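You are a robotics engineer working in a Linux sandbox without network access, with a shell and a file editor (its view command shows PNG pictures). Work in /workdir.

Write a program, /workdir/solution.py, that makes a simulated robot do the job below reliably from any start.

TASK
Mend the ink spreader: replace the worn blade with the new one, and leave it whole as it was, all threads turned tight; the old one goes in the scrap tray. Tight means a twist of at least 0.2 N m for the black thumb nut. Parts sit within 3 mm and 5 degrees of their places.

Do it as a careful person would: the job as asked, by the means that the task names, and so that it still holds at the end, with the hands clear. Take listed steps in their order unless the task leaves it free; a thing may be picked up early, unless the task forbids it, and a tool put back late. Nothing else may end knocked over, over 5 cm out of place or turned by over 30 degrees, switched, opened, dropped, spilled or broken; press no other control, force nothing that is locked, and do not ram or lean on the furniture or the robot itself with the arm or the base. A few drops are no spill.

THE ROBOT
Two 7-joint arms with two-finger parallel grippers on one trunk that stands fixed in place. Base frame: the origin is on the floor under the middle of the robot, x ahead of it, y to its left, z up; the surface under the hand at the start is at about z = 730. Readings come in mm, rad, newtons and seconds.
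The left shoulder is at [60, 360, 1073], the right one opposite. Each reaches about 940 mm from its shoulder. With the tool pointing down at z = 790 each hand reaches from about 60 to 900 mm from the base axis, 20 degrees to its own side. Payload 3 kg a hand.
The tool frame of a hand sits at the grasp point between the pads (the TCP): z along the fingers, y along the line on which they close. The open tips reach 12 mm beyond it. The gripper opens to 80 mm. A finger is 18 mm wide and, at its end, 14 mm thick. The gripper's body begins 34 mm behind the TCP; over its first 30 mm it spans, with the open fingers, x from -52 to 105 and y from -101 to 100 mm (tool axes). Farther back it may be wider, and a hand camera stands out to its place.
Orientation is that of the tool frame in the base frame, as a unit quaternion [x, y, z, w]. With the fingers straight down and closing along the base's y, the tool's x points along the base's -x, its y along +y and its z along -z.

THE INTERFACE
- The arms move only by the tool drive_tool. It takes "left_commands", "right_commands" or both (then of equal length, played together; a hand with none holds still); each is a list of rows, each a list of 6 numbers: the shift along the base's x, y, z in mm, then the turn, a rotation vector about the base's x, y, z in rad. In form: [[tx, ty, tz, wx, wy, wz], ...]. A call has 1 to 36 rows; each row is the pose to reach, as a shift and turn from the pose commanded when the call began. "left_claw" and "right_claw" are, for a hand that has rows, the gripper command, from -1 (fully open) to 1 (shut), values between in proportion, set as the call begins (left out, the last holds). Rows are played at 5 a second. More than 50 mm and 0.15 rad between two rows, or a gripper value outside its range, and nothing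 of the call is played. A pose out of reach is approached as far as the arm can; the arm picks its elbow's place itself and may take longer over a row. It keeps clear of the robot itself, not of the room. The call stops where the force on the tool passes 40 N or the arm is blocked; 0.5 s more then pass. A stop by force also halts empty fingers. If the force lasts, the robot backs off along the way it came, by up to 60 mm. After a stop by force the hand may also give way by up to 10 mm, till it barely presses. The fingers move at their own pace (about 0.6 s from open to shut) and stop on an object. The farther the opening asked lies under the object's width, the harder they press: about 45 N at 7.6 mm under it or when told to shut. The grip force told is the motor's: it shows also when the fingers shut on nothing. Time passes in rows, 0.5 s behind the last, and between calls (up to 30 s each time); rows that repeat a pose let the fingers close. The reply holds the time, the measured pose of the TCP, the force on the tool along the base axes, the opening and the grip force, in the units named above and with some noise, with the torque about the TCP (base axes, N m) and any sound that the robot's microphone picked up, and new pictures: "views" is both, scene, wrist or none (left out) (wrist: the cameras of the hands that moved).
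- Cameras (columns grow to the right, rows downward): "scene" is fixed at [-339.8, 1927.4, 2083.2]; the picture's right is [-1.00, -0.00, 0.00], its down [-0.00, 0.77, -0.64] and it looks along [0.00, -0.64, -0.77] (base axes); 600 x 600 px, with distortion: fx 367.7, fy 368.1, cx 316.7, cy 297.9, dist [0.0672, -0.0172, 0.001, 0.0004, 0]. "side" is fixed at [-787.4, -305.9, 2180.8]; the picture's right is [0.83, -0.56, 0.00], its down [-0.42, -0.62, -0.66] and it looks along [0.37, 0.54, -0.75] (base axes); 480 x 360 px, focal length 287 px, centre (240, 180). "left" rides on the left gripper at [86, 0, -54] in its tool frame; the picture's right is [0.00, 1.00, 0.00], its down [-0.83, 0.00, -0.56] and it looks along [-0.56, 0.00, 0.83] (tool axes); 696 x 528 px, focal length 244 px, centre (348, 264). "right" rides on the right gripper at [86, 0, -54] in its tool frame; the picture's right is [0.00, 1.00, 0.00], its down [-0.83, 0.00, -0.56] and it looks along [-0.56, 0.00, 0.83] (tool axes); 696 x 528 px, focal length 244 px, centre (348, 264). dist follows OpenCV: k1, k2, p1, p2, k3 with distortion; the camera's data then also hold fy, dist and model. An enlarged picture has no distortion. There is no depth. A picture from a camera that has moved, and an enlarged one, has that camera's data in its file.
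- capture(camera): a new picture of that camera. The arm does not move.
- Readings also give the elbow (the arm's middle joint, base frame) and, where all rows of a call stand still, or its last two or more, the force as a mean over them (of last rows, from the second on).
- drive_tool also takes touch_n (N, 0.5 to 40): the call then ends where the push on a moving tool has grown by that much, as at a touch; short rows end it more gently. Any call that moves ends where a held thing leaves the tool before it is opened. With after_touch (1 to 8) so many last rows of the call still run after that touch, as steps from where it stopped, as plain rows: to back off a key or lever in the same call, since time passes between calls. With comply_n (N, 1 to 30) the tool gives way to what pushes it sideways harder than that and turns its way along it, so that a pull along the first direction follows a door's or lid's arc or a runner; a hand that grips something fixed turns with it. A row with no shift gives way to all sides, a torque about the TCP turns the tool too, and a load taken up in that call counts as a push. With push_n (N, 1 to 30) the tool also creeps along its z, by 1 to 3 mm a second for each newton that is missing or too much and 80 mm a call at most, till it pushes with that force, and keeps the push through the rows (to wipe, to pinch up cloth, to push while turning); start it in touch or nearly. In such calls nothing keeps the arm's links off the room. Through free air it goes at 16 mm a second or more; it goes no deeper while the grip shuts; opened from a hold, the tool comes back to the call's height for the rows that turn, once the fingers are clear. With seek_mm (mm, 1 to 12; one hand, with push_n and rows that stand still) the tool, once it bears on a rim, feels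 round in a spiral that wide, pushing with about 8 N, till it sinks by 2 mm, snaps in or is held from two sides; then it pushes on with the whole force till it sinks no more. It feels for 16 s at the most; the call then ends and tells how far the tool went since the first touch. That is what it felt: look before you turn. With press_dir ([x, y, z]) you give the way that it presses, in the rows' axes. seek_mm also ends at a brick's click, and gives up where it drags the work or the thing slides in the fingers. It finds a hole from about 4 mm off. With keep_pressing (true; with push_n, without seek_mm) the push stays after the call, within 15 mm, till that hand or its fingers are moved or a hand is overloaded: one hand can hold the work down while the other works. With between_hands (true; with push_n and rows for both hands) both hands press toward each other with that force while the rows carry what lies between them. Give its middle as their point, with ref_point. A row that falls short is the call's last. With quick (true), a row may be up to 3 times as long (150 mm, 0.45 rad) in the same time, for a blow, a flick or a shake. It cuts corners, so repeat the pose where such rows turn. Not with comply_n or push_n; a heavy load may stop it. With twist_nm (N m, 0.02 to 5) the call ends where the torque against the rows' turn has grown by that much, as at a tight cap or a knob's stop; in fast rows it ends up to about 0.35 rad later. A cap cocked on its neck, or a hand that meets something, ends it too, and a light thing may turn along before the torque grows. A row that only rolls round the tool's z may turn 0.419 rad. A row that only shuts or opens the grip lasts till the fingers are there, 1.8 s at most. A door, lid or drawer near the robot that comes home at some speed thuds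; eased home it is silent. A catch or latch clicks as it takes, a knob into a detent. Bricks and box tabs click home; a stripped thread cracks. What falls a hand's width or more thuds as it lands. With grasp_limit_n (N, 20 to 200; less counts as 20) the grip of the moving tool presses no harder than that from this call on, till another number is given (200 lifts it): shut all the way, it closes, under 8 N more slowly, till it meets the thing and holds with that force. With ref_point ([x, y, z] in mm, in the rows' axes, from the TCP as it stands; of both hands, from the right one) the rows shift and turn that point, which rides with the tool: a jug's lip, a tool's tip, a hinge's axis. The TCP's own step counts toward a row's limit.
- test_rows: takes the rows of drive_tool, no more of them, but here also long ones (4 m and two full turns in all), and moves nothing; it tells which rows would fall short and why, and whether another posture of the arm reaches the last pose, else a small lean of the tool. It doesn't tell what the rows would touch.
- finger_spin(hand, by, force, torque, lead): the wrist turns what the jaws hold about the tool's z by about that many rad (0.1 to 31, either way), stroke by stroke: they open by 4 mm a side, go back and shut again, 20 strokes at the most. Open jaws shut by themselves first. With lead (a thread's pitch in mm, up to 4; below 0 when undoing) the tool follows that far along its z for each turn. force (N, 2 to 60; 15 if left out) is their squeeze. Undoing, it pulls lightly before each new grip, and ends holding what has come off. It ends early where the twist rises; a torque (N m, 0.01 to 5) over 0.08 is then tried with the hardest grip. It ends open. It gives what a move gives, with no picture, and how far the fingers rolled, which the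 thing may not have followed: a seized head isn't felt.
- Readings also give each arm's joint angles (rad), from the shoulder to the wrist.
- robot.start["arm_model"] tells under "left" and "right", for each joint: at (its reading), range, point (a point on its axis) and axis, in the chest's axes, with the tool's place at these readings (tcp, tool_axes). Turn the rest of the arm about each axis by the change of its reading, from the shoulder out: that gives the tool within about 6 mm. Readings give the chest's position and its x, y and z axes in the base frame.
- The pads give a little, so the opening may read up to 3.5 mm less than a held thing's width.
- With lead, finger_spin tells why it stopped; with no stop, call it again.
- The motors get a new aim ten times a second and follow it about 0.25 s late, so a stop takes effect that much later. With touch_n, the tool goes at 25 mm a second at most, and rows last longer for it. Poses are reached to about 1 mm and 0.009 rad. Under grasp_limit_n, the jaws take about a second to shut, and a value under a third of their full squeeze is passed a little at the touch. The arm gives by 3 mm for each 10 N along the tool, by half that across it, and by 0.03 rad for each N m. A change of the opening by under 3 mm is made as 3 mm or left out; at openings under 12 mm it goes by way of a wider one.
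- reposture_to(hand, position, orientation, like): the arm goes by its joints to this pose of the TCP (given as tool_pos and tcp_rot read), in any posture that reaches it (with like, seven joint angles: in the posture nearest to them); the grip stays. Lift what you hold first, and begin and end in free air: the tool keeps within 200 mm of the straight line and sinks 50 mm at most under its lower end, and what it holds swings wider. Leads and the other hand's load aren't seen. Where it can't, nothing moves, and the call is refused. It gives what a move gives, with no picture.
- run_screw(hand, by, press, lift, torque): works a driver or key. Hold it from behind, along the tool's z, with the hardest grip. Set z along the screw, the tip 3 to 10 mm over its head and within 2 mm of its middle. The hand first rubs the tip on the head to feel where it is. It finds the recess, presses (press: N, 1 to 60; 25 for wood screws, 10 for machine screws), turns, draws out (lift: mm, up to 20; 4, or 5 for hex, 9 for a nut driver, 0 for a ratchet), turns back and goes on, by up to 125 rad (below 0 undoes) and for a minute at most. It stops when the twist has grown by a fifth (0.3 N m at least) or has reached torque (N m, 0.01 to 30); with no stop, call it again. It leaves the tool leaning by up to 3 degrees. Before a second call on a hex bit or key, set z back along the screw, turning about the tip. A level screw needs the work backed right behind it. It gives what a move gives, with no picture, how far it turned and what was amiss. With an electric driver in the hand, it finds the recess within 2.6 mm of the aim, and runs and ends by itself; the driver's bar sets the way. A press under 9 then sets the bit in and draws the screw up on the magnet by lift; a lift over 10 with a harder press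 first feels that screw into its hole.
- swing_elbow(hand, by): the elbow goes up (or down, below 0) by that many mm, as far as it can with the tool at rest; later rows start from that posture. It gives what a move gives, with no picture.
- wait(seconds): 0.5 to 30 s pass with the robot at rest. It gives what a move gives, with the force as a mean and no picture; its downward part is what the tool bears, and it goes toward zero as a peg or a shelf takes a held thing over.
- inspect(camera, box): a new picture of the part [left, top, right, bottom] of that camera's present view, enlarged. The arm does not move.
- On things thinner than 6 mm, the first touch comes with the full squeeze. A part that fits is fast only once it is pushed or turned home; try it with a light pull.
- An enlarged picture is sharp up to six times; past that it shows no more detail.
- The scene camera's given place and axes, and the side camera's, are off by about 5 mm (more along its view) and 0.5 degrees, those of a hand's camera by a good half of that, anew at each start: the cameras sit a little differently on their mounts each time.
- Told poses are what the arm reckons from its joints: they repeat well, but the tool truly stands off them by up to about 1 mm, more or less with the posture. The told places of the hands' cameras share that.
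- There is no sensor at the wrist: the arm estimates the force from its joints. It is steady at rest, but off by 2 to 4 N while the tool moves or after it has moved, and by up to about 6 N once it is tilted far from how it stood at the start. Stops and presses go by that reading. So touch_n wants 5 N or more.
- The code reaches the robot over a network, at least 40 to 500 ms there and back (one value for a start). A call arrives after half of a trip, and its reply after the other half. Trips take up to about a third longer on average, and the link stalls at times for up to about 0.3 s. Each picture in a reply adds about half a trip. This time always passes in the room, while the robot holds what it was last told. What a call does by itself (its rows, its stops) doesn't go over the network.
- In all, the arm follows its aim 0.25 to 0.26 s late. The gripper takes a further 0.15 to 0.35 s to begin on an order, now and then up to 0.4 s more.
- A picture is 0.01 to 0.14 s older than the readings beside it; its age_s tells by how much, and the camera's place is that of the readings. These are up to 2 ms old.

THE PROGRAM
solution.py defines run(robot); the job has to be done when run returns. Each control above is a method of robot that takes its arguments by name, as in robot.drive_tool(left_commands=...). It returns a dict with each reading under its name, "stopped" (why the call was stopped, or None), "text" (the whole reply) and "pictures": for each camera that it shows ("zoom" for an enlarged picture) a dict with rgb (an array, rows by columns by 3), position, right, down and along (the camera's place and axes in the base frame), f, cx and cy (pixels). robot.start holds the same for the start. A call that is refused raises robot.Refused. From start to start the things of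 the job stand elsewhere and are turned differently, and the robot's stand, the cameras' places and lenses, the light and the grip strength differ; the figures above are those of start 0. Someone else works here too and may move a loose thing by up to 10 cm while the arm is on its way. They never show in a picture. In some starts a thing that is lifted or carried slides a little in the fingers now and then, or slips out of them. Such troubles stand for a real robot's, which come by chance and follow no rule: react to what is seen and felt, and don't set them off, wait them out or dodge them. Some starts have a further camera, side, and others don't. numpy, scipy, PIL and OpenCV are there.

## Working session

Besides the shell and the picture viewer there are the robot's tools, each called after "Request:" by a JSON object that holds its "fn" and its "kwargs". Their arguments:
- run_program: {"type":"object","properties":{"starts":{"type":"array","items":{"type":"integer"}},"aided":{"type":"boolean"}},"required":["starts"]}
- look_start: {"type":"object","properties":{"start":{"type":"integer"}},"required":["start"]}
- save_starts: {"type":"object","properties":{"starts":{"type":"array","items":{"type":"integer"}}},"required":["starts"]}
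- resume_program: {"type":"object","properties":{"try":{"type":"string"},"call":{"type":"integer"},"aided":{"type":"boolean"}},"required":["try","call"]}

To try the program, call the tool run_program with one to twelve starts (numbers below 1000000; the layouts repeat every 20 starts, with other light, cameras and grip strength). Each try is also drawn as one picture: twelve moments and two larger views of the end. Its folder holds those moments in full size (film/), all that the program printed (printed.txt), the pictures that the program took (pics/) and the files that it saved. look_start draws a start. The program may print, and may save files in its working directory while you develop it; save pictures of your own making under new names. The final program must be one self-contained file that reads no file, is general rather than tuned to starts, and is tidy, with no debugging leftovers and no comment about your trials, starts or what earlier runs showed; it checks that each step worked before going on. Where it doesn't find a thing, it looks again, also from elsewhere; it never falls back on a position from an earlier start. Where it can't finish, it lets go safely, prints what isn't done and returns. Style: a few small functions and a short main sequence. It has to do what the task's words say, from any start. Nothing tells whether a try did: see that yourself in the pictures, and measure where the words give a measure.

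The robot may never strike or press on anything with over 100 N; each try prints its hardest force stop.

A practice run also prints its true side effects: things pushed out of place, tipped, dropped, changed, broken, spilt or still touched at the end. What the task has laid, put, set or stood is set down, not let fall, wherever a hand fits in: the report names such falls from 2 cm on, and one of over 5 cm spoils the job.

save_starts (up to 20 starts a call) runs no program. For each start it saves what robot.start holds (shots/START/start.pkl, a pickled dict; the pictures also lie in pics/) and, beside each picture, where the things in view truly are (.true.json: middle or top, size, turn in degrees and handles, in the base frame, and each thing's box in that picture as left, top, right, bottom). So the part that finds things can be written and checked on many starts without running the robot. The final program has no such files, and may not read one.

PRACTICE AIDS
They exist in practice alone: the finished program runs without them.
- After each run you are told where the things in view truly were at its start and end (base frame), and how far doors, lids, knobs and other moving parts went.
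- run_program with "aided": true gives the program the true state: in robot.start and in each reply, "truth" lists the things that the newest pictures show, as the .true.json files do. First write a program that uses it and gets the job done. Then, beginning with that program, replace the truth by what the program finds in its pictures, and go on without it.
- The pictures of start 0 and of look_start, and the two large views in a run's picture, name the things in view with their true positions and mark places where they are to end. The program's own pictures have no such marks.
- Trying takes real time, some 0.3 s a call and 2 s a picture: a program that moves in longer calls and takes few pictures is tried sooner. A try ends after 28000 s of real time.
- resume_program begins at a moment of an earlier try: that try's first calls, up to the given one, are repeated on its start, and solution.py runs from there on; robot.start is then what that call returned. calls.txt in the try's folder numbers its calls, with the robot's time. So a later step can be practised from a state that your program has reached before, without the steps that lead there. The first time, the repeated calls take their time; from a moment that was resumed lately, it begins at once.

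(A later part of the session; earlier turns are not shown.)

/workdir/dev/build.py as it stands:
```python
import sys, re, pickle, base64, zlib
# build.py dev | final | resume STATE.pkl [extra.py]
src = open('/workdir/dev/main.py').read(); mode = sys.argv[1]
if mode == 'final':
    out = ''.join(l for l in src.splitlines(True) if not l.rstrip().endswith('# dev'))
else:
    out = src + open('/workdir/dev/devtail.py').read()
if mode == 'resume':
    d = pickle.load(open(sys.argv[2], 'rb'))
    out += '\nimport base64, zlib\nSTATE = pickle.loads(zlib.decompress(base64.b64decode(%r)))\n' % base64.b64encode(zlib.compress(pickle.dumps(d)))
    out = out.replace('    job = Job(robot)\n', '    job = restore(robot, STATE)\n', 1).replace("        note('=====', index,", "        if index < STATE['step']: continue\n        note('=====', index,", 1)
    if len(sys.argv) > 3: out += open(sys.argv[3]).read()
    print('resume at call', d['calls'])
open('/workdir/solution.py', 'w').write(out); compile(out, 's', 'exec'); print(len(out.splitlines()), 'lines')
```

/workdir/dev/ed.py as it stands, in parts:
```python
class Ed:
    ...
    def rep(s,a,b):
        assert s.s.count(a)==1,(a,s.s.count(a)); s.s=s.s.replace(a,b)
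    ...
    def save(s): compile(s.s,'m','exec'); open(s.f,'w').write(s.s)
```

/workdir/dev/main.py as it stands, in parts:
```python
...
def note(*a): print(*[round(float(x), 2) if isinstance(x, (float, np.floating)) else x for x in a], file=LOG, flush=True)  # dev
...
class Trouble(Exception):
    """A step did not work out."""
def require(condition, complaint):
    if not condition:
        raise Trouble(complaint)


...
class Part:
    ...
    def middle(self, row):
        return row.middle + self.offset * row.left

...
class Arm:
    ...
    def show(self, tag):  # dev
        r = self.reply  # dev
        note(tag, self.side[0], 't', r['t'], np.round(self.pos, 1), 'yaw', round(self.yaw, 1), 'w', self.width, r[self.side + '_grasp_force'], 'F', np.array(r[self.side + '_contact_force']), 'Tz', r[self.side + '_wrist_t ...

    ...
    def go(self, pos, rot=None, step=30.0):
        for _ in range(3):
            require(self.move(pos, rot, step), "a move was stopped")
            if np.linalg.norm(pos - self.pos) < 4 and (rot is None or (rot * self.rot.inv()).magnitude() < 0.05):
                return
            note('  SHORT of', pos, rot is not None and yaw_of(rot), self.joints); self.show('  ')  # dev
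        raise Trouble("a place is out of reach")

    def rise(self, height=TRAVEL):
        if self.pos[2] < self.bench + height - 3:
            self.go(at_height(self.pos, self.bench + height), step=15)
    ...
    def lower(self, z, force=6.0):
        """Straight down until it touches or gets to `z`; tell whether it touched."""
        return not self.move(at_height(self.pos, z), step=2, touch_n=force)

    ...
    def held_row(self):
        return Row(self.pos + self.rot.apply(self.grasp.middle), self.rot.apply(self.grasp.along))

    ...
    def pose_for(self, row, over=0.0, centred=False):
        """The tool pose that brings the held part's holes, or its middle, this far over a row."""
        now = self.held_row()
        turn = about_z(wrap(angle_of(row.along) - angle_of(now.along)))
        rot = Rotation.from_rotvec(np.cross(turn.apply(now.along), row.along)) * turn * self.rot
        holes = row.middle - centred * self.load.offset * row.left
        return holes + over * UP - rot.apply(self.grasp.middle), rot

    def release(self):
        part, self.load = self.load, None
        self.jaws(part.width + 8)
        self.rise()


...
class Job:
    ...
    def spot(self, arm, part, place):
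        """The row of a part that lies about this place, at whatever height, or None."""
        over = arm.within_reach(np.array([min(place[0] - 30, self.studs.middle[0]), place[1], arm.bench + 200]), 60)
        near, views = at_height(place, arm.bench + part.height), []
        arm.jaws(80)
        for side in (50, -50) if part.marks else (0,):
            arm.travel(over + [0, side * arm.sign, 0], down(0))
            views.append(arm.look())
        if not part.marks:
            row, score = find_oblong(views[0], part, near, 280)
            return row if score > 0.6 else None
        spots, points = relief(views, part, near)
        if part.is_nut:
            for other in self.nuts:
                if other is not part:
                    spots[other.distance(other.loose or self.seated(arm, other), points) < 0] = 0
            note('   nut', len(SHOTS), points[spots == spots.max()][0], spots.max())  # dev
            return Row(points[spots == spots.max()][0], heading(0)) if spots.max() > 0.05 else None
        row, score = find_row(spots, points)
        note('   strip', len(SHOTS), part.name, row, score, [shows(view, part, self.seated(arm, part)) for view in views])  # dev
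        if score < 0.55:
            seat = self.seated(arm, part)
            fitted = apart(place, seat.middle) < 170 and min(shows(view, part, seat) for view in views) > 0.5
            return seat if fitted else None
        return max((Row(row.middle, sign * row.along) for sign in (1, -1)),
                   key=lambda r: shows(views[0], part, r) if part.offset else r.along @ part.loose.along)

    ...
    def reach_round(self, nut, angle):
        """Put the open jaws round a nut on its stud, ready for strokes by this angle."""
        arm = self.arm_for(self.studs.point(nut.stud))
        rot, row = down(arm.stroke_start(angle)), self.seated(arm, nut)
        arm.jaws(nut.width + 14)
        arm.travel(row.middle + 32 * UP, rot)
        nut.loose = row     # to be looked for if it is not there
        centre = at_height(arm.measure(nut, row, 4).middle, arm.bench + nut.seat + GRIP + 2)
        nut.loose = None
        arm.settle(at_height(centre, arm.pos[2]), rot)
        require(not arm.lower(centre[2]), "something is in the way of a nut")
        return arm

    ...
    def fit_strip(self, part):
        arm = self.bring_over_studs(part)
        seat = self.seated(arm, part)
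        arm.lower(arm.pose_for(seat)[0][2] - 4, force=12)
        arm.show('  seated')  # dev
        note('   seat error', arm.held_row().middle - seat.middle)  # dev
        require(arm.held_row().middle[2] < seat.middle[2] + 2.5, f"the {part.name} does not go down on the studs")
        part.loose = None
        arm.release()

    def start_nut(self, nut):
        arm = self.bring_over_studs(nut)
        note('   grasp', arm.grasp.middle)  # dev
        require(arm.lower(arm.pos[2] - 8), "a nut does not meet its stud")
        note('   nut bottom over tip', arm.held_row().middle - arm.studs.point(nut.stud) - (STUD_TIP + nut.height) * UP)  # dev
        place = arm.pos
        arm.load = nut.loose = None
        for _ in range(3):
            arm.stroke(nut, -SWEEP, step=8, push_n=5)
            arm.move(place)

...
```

```bash
cd /workdir; ls runs | tail -14; cat dev/devtail.py; for r in runs/031_*; do echo $r; grep -B6 -A1 "TROUBLE" $r/log.txt | cut -c1-220 | head -40; done 2>/dev/null | head -150
```

```text
029_start69
030_start35
031_start70
031_start71
031_start72
031_start73
031_start74
031_start75
031_start76
031_start77
031_start78
031_start79
031_start80
031_start81


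class Counted:
    def __init__(s, robot, calls=0): s._r, s.calls, s.start, s.Refused = robot, calls, robot.start, robot.Refused
    def __getattr__(s, name):
        f = getattr(s._r, name)
        def call(*a, **k):
            s.calls += 1
            return f(*a, **k)
        return call
def _plain(x):
    if isinstance(x, Row): return ('Row', x.middle, x.along)
    if isinstance(x, Rotation): return ('Rot', x.as_quat())
    return x
def _rich(x):
    if isinstance(x, tuple) and x and isinstance(x[0], str) and x[0] == 'Row': return Row(x[1], x[2])
    if isinstance(x, tuple) and x and isinstance(x[0], str) and x[0] == 'Rot': return Rotation.from_quat(x[1])
    return x
def _parts(job): return [*job.nuts, job.bar, job.worn, job.new, job.tray, job.cradle]
def dump(job, i, robot):
    P = _parts(job)
    d = dict(calls=robot.calls, step=i, shots=len(SHOTS), studs=_plain(job.studs), room=job.bare, centre=None if job.spots is None else job.spots.mean((0, 1)),
             parts=[{k: _plain(v) for k, v in vars(p).items()} for p in P],
             arms=[{k: (P.index(v) if k == 'load' and v else _plain(v)) for k, v in vars(a).items() if k not in ('robot', 'first_view')} for a in job.arms],
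             first=[dict(f=a.first_view.focal, cx=a.first_view.centre[0] + .5, cy=a.first_view.centre[1] + .5, right=a.first_view.told_axes[0], down=a.first_view.told_axes[1], along=a.first_view.told_axes[2], tcp=a.first_view.tcp) for a in job.arms])
    pickle.dump(d, open('state%02d.pkl' % i, 'wb'))
def restore(robot, d):
    real = robot.start
    fake = dict(real, pictures={s: dict(f, rgb=np.zeros((528, 696, 3)), position=f['tcp']) for s, f in zip(('left', 'right'), d['first'])})
    for a in d['arms']: fake.update({k: v for k, v in a['reply'].items() if k.startswith(a['side']) or k in ('t', 'text', 'stopped')})
    robot.start = fake; job = Job(robot); P = _parts(job)
    for p, q in zip(P, d['parts']): p.loose = _rich(q['loose']); p.undone = q.get('undone', 0)
    for a, q, f in zip(job.arms, d['arms'], d['first']):
        vars(a).update({k: (P[v] if k == 'load' and v is not None else _rich(v)) for k, v in q.items()}); a.first_view.tcp = f['tcp']
    job.studs = _rich(d['studs']); job.bare = d['room'] > 0; job.spots = d['centre'] + grid(400, 2)
    robot.calls = d['calls']; SHOTS.extend([''] * d['shots'])
    return job
_run = run
def run(robot):
    import traceback
    try: _run(Counted(robot))
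    except Exception: note(traceback.format_exc()); raise
runs/031_start70
  spin r t 204.1 [580.3 -74.1 798.7] yaw 125.9 w 27.0 17.2 F [-0.2  0.6 -0.8] Tz 0.08 q [-0.   0.5  2.  -1.3] it has come off its thread and is still held ['fingers rolled: -2.793', 'strokes: 2']
  parked r t 216.4 [412.1 -99.8 745.4] yaw -0.1 w 26.5 42.8 F [1.  0.  1.3] Tz 0.12 q [0.5 0.1 2.5 0.8] stopped in row 15 (right hand): TOUCH 
===== 4 taking nut 3 off calls 112
    match 62 ring_outline [580.73  55.15 788.3 ] [-0.24  0.83] 0.84 
   measure thumb nut [-0.24  0.83  0.  ] [0. 0. 0.] 0.0
    settle 3 [-0.09 -0.28  0.1 ] [ 0.26  0.   -0.03]
TROUBLE something is in the way of a nut
    match 64 ring_outline [580.73  55.15 788.3 ] [-0.5   0.64] 0.84 
runs/031_start71
runs/031_start72
===== 10 screwing nut 1 on calls 431
   nut 108 [385.   -7.5 743.3] 0.24
   found  
    match 111 stud_outline [580.94 -24.18 779.1 ] [0.1 0. ] 0.4 [0.4, 0.41, 0.4]
   studs [0.1 0.  0. ] [-0.  0.  0.] 0.0
    match 112 ring_outline [385.   -7.5 745.3] [ 6.71 -7.15] 0.04 
TROUBLE the thumb nut is not where it should be
   nut 115 [397.  -81.5 741.3] 0.24
runs/031_start73
    match 94 stud_outline [580.86 -59.85 779.2 ] [0.2 0.1] 0.5 [0.5, 0.49, 0.49]
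    match 97 stud_outline [580.59   5.15 779.2 ] [0.26 0.1 ] 0.43 [0.35, 0.38, 0.56]
   studs [0.2  0.17 0.  ] [0.06 0.   0.  ] 0.13
    match 98 hole_outline [ 494.   -124.49  740.2 ] [ 5.48 -3.03] 0.03 
    match 99 hole_outline [493.  -59.5 740.2] [7.06 0.67] 0.06 
    match 100 hole_outline [492.     5.49 740.2 ] [ 5.6 -3.3] 0.06 
TROUBLE the clamp bar is not where it should be
   strip 103 clamp bar Row(middle=array([519.5,  14.5, 740.2]), along=array([-0.01, -1.  ,  0.  ])) 0.99 [np.float32(0.22286266), np.float32(0.22222222)]
runs/031_start74
    match 85 hole_outline [730.18  91.72 802.19] [ 0.4  -0.13] 0.83 
    match 86 hole_outline [729.83 156.72 802.17] [0.43 0.14] 0.71 
   measure new blade [0.35 0.16 0.2 ] [ 0.06  0.   -0.14] 0.02
    settle 7 [-0.35 -0.34  0.3 ] [ 0.39 -0.08  0.32]
  seated l t 765.6 [717.5  90.1 783.7] yaw -89.8 w 49.5 38.2 F [1.9 0.8 1.2] Tz -0.12 q [ 0.2  0.3  1.5 -1. ] stopped in row 11 (left hand): TOUCH 
   seat error [ 0.28 -0.88 15.15]
TROUBLE the new blade does not go down on the studs
  parked l t 778.7 [596.1 -43.9 744.8] yaw -89.8 w 49.5 38.3 F [ 1.  -0.7 -0.3] Tz -0.08 q [ 0.4  0.3  1.6 -0.7] stopped in row 16 (left hand): TOUCH 
runs/031_start75
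runs/031_start76
  at grip l t 1287.5 [432.3  40.9 746. ] yaw 0.1 w 41.9 0.1 F [ 0.2 -0.4  0.4] Tz 0.21 q [0.6 0.1 2.4 0.9]  
    match 133 ring_outline [431.62  40.83 745.4 ] [0.   0.13] 0.83 
   measure thumb nut [0.   0.13 0.  ] [0. 0. 0.] 0.0
  lifted l t 1293.4 [432.3  40.9 775.9] yaw 0.1 w 26.1 41.2 F [-0.5 -1.1 -2.8] Tz 0.16 q [0.5 0.1 2.4 0.8]  
    match 134 ring_outline [580.95  40.54 809.2 ] [-4.03 -2.67] 0.73 
   measure thumb nut [-4.03 -2.67  0.  ] [-0. -0. -0.] 0.0
TROUBLE a nut has slid in the fingers
  parked l t 1311.2 [432.   40.  750.4] yaw 0.2 w 25.9 41.3 F [-0.1  0.2  0.6] Tz 0.33 q [0.5 0.1 2.4 0.9] stopped in row 13 (left hand): TOUCH 
runs/031_start77
    match 85 hole_outline [630.39 -59.78 803.01] [-0.63  0.13] 0.89 
    match 86 hole_outline [630.5    5.22 803.12] [-0.4   0.23] 0.93 
   measure new blade [-0.66 -0.02  0.08] [ 0.25 -0.    0.01] 0.01
    settle 7 [0.42 0.1  0.04] [ 0.14 -0.08  0.34]
  seated r t 631.5 [618.7 -83.7 777.2] yaw 89.7 w 49.2 40.3 F [-2.2  0.1 -2.3] Tz -0.07 q [-0.3  0.8  1.8 -0.6] stopped in row 14 (right hand): TOUCH 
   seat error [ 0.95 -0.15  8.  ]
TROUBLE the new blade does not go down on the studs
  parked r t 642.4 [ 491.9 -231.   747.4] yaw 0.3 w 49.2 39.7 F [-1.6  0.8 -2.3] Tz -0.05 q [-0.3  0.4  2.4  0.9] stopped in row 14 (right hand): TOUCH 
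runs/031_start78
   mount 12 [0.13 0.16 0.22 0.22 0.22 0.47] 0.75
calibrated right 730.3 [  0.14 -40.96 -98.11] [ 0.18 -0.06  0.03] Row(middle=array([731.29,  -9.97, 788.5 ]), along=array([0., 1., 0.]))
===== 3 taking nut 1 off calls 49
    match 61 ring_outline [731.2  -74.97 788.5 ] [-0.17  0.1 ] 0.84 
   measure thumb nut [-0.17  0.1   0.  ] [0. 0. 0.] 0.0
    settle 4 [-0.03 -0.03 -0.1 ] [0.07 0.22 0.17]
TROUBLE something is in the way of a nut
    match 63 ring_outline [731.2  -74.97 788.5 ] [-0.07  0.07] 0.85 
runs/031_start79
   measure thumb nut [-0.3   0.23  0.  ] [0. 0. 0.] 0.0
  lifted l t 968.7 [531.9 129.3 774.9] yaw -0.1 w 26.7 38.7 F [ 1.4  0.4 -0.7] Tz -0.06 q [0.3 0.2 2.3 0.6]  
    match 124 ring_outline [681.37 105.11 809.8 ] [ 0.8  -0.03] 0.82 
   measure thumb nut [ 0.8  -0.03  0.  ] [-0. -0. -0.] 0.0
    settle 3 [ 0.04 -0.02  0.99] [-0.07 -0.14 -0.02]
   grasp [-0.58  0.18 -0.39]
TROUBLE a nut does not meet its stud
  parked l t 989.9 [530.5 130.6 744.9] yaw -0.3 w 26.7 39.0 F [ 0.8  1.2 -0.6] Tz -0.04 q [0.3 0.1 2.3 0.6] stopped in row 15 (left hand): TOUCH 
runs/031_start80
    match 74 stud_outline [731.04  89.77 779.2 ] [0.27 0.7 ] 0.47 [0.51, 0.48, 0.42]
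    match 77 stud_outline [731.03 154.77 779.2 ] [0.17 0.6 ] 0.47 [0.46, 0.49, 0.44]
   studs [0.23 0.67 0.  ] [-0.04 -0.    0.  ] 0.07
    match 78 hole_outline [704.65 -80.59 739.2 ] [-0.93  5.72] 0.04 
    match 79 hole_outline [641.5 -96.  739.2] [-6.97 -1.05] 0.08 
    match 80 hole_outline [ 578.35 -111.41  739.2 ] [ 2.39 -6.97] 0.08 
TROUBLE the new blade is not where it should be
   strip 83 new blade Row(middle=array([ 604.08, -133.63,  739.1 ]), along=array([0.98, 0.22, 0.  ])) 1.28 [np.float32(0.0), np.float32(0.0)]
runs/031_start81
```

```bash
cd /workdir/dev; cat ed.py; python3 - <<'E'
from ed import Ed
e = Ed()
e.rep('''        require(not arm.lower(centre[2]), "something is in the way of a nut")''', '''        require(not arm.lower(centre[2], force=9), "something is in the way of a nut")''')
e.rep('arm.lower(arm.pos[2] - 8), "a nut does not meet', 'arm.lower(arm.pos[2] - 10), "a nut does not meet')
e.rep('if score < 0.55:', 'if score < 0.5:')
e.rep('''        arm.lower(arm.pose_for(seat)[0][2] - 4, force=12)
        arm.show('  seated')  # dev
        note('   seat error', arm.held_row().middle - seat.middle)  # dev
        require(arm.held_row().middle[2] < seat.middle[2] + 2.5, f"the {part.name} does not go down on the studs")
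        part.loose = None
        arm.release()
''', '''        for _ in range(3):
            arm.lower(arm.pose_for(seat)[0][2] - 4, force=12)
            arm.show('  seated')  # dev
            note('   seat error', arm.held_row().middle - seat.middle)  # dev
            if arm.held_row().middle[2] < seat.middle[2] + 2.5:
                part.loose = None
                return arm.release()
        raise Trouble(f"the {part.name} does not go down on the studs")
''')
e.save()
E
cd ..; grep "=====" runs/031_start74/log.txt | sed -n 9,10p; python3 dev/build.py resume runs/031_start74/state08.pkl
```

```text
class Ed:
    def __init__(s, f='/workdir/dev/main.py'): s.f=f; s.s=open(f).read()
    def rep(s,a,b):
        assert s.s.count(a)==1,(a,s.s.count(a)); s.s=s.s.replace(a,b)
    def between(s,a,b,new):
        assert s.s.count(a)==1,(a,s.s.count(a)); i=s.s.index(a); j=s.s.index(b,i); s.s=s.s[:i]+new+s.s[j:]
    def save(s): compile(s.s,'m','exec'); open(s.f,'w').write(s.s)
===== 8 fitting the new blade calls 282
===== 9 fitting the clamp bar calls 431
resume at call 282
1064 lines
```

```bash
cd /workdir; cat dev/x_stop.py; cat > dev/x_stop9.py <<'E'

_dump = dump
def dump(job, i, robot):
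    if i > STATE['step']: raise SystemExit
    _dump(job, i, robot)
E
python3 dev/build.py resume runs/031_start74/state08.pkl dev/x_stop9.py
```

```text
TRIES = 2
def _stop(self, *a): raise SystemExit
Job.screw_on = lambda self, nut: require(False, 'end')
resume at call 282
1069 lines
```

Request:
{"fn": "resume_program", "kwargs": {"try": "031_start74", "call": 282}}

```text
start 74: the program ran to its end; ended at 772 s after 72 calls; force stops 0; side effects: none; picture: runs/032_start74/film.png
truly, at the start (base frame, mm): new blade middle [604.0, -4.0, 734.0], turned 107.0 degrees; long clamp bar middle [731.0, 90.0, 768.0], turned -90.0 degrees; black thumb nut middle [731.0, 155.0, 780.0], turned -90.0 degrees; black thumb nut middle [731.0, 90.0, 780.0], turned -90.0 degrees; black thumb nut middle [731.0, 25.0, 780.0], turned -90.0 degrees; worn blade middle [718.0, 90.0, 758.0], turned -90.0 degrees; blade scrap top [715.0, 334.0, 734.0], turned -80.0 degrees; scrap tray middle [715.0, 334.0, 742.0], turned -80.0 degrees; squeegee handle middle [765.0, 90.0, 760.0], turned -90.0 degrees; drop block middle [700.0, 540.0, 742.0], turned -100.0 degrees; red lock middle [595.0, 590.0, 740.0], turned -75.0 degrees
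truly, at the end (base frame, mm): new blade middle [718.0, 90.0, 758.0], turned -90.0 degrees; long clamp bar middle [546.0, 241.0, 735.0], turned -90.0 degrees; black thumb nut middle [581.0, 181.0, 737.0], turned -4.0 degrees; black thumb nut middle [629.0, 106.0, 737.0], turned 3.0 degrees; black thumb nut middle [524.0, -2.0, 737.0], turned -6.0 degrees; worn blade middle [715.0, 333.0, 738.0], turned 9.0 degrees; blade scrap top [714.0, 333.0, 734.0], turned -81.0 degrees; squeegee handle middle [765.0, 91.0, 760.0], turned -90.0 degrees; scrap tray middle [714.0, 333.0, 742.0], turned -81.0 degrees; squeegee leaflet middle [1033.0, 66.0, 863.0], turned -97.0 degrees; red thumb nut middle [630.0, -485.0, 737.0], turned -90.0 degrees; corner guide middle [645.0, -560.0, 738.0], turned 4.0 degrees; red thumb nut middle [695.0, -485.0, 737.0], turned -90.0 degrees; corner guide middle [727.0, -560.0, 738.0], turned -85.0 degrees
```

```bash
cd /workdir; cut -c1-230 runs/032_start74/log.txt | tail -22; grep -n "seated\|seat error\|settle" runs/031_start74/log.txt | cut -c1-200 | sed -n 1,40p
```

```text
   studs [-0.15  0.73  0.  ] [-0.03 -0.    0.  ] 0.17
    match 78 hole_outline [570.45  53.66 738.2 ] [0.38 1.55] 0.85 
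    match 79 hole_outline [591.   -8.  738.2] [-0.35  0.47] 0.83 
    match 80 hole_outline [611.55 -69.66 738.2 ] [-1.31  0.  ] 0.8 
   measure new blade [-0.34  0.47  0.05] [-1.03 -0.33 -0.07] 0.29
    settle 3 [-0.16  0.23  0.1 ] [ 0.13  0.11 -0.17]
  at grip l t 722.4 [602.8  -3.5 744.4] yaw -252.3 w 63.6 0.1 F [-0.5  0.6  0. ] Tz -0.03 q [-0.   0.7  1.7 -3.3]  
    match 81 hole_outline [571.13  54.47 738.33] [-0.27  0.73] 0.88 
    match 82 hole_outline [590.66  -7.53 738.25] [ 0.07 -0.17] 0.84 
    match 83 hole_outline [610.19 -69.53 738.18] [ 0.17 -0.37] 0.81 
   measure new blade [ 0.12 -0.26  0.06] [-0.   -0.   -0.07] 0.25
  lifted l t 734.0 [603.1  -3.5 774.3] yaw -252.3 w 49.5 37.9 F [ 0.2 -0.9 -1.3] Tz -0.22 q [-0.1  0.7  1.7 -3.3]  
    match 84 hole_outline [729.9   25.87 801.95] [0.1 0. ] 0.88 
    match 85 hole_outline [730.1   90.87 802.15] [0.13 0.27] 0.84 
    match 86 hole_outline [730.3  155.87 802.34] [0.13 0.3 ] 0.72 
   measure new blade [ 0.12  0.26 -0.  ] [ 0.04  0.   -0.11] 0.01
    settle 7 [-0.85  0.23  0.24] [ 0.17  0.08 -0.03]
  seated l t 765.6 [717.6  90.7 768.5] yaw -89.6 w 49.5 37.7 F [1.9 1.1 7.7] Tz -0.29 q [ 0.2  0.3  1.5 -1. ]  
   seat error [ 0.29 -0.09  0.31]
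  SHORT of [717.5  90.7 817.2] False [0.148, 0.852, 0.297, 1.51, -0.305, 0.826, -1.007]
   l t 770.0 [716.4  90.9 812.8] yaw -89.6 w 57.6 0.1 F [ 1.2  0.1 -1. ] Tz -0.16 q [ 0.1  0.3  1.5 -1. ]  
===== 9 fitting the clamp bar calls 354
80:    settle 7 [-0.14  0.28  0.  ] [ 0.05 -0.1   0.08]
97:    settle 6 [ 0.04 -0.18  0.  ] [-0.    0.26 -0.18]
114:    settle 7 [-0.15  0.58  0.  ] [-0.15  0.05 -0.28]
129:    settle 4 [-0.22 -0.05  0.1 ] [-0.24 -0.08  0.14]
136:    settle 2 [0.28 0.08 0.1 ] [ 0.    0.   -0.19]
152:    settle 4 [-0.19  0.12  0.1 ] [ 0.06  0.02 -0.11]
163:    settle 7 [-0.35 -0.34  0.3 ] [ 0.39 -0.08  0.32]
164:  seated l t 765.6 [717.5  90.1 783.7] yaw -89.8 w 49.5 38.2 F [1.9 0.8 1.2] Tz -0.12 q [ 0.2  0.3  1.5 -1. ] stopped in row 11 (left hand): TOUCH 
165:   seat error [ 0.28 -0.88 15.15]
178:    settle 2 [-0.06 -0.25  0.1 ] [-0.05 -0.16 -0.15]
189:    settle 7 [-0.08  0.04 -0.28] [ 0.1   0.   -0.09]
190:  seated l t 904.9 [716.5  90.5 769. ] yaw -89.8 w 49.5 37.9 F [-1.8  0.6  6.5] Tz -0.18 q [ 0.1  0.3  1.5 -1. ]  
191:   seat error [-0.58 -0.35  0.42]
203:    settle 7 [ 0.03  0.71 -0.7 ] [0.11 0.   0.31]
214:    settle 5 [-0.01 -0.2   0.54] [-0.13 -0.16 -0.  ]
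215:  seated l t 1024.9 [730.8  91.8 777.9] yaw -90.3 w 21.9 38.3 F [-3.4  1.9  7.9] Tz -0.16 q [ 0.1  0.4  1.4 -1. ]  
216:   seat error [ 0.7  -0.19 -0.06]
226:    settle 7 [-0.18 -0.72  0.1 ] [0. 0. 0.]
233:    settle 7 [-0.4  -0.13  0.1 ] [-0.22 -0.19  0.45]
241:    settle 7 [-0.03 -0.16  0.  ] [ 0.03 -0.11  0.09]
262:    settle 6 [ 0.14 -0.16  0.  ] [-0.11  0.    0.23]
269:    settle 7 [-0.4   0.01  0.4 ] [-0.04  0.06 -0.17]
277:    settle 2 [-0.05 -0.25  0.  ] [-0.15 -0.29 -0.02]
298:    settle 1 [-0.1   0.03  0.1 ] [0.11 0.11 0.23]
305:    settle 5 [0.26 0.02 0.9 ] [-0.17 -0.08 -0.28]
313:    settle 7 [ 0.28 -0.22 -0.6 ] [ 0.21 -0.29 -0.02]
```

```bash
cd /workdir; cp dev/main.py dev/main_v5.py; python3 dev/build.py dev
```

```text
1060 lines
```

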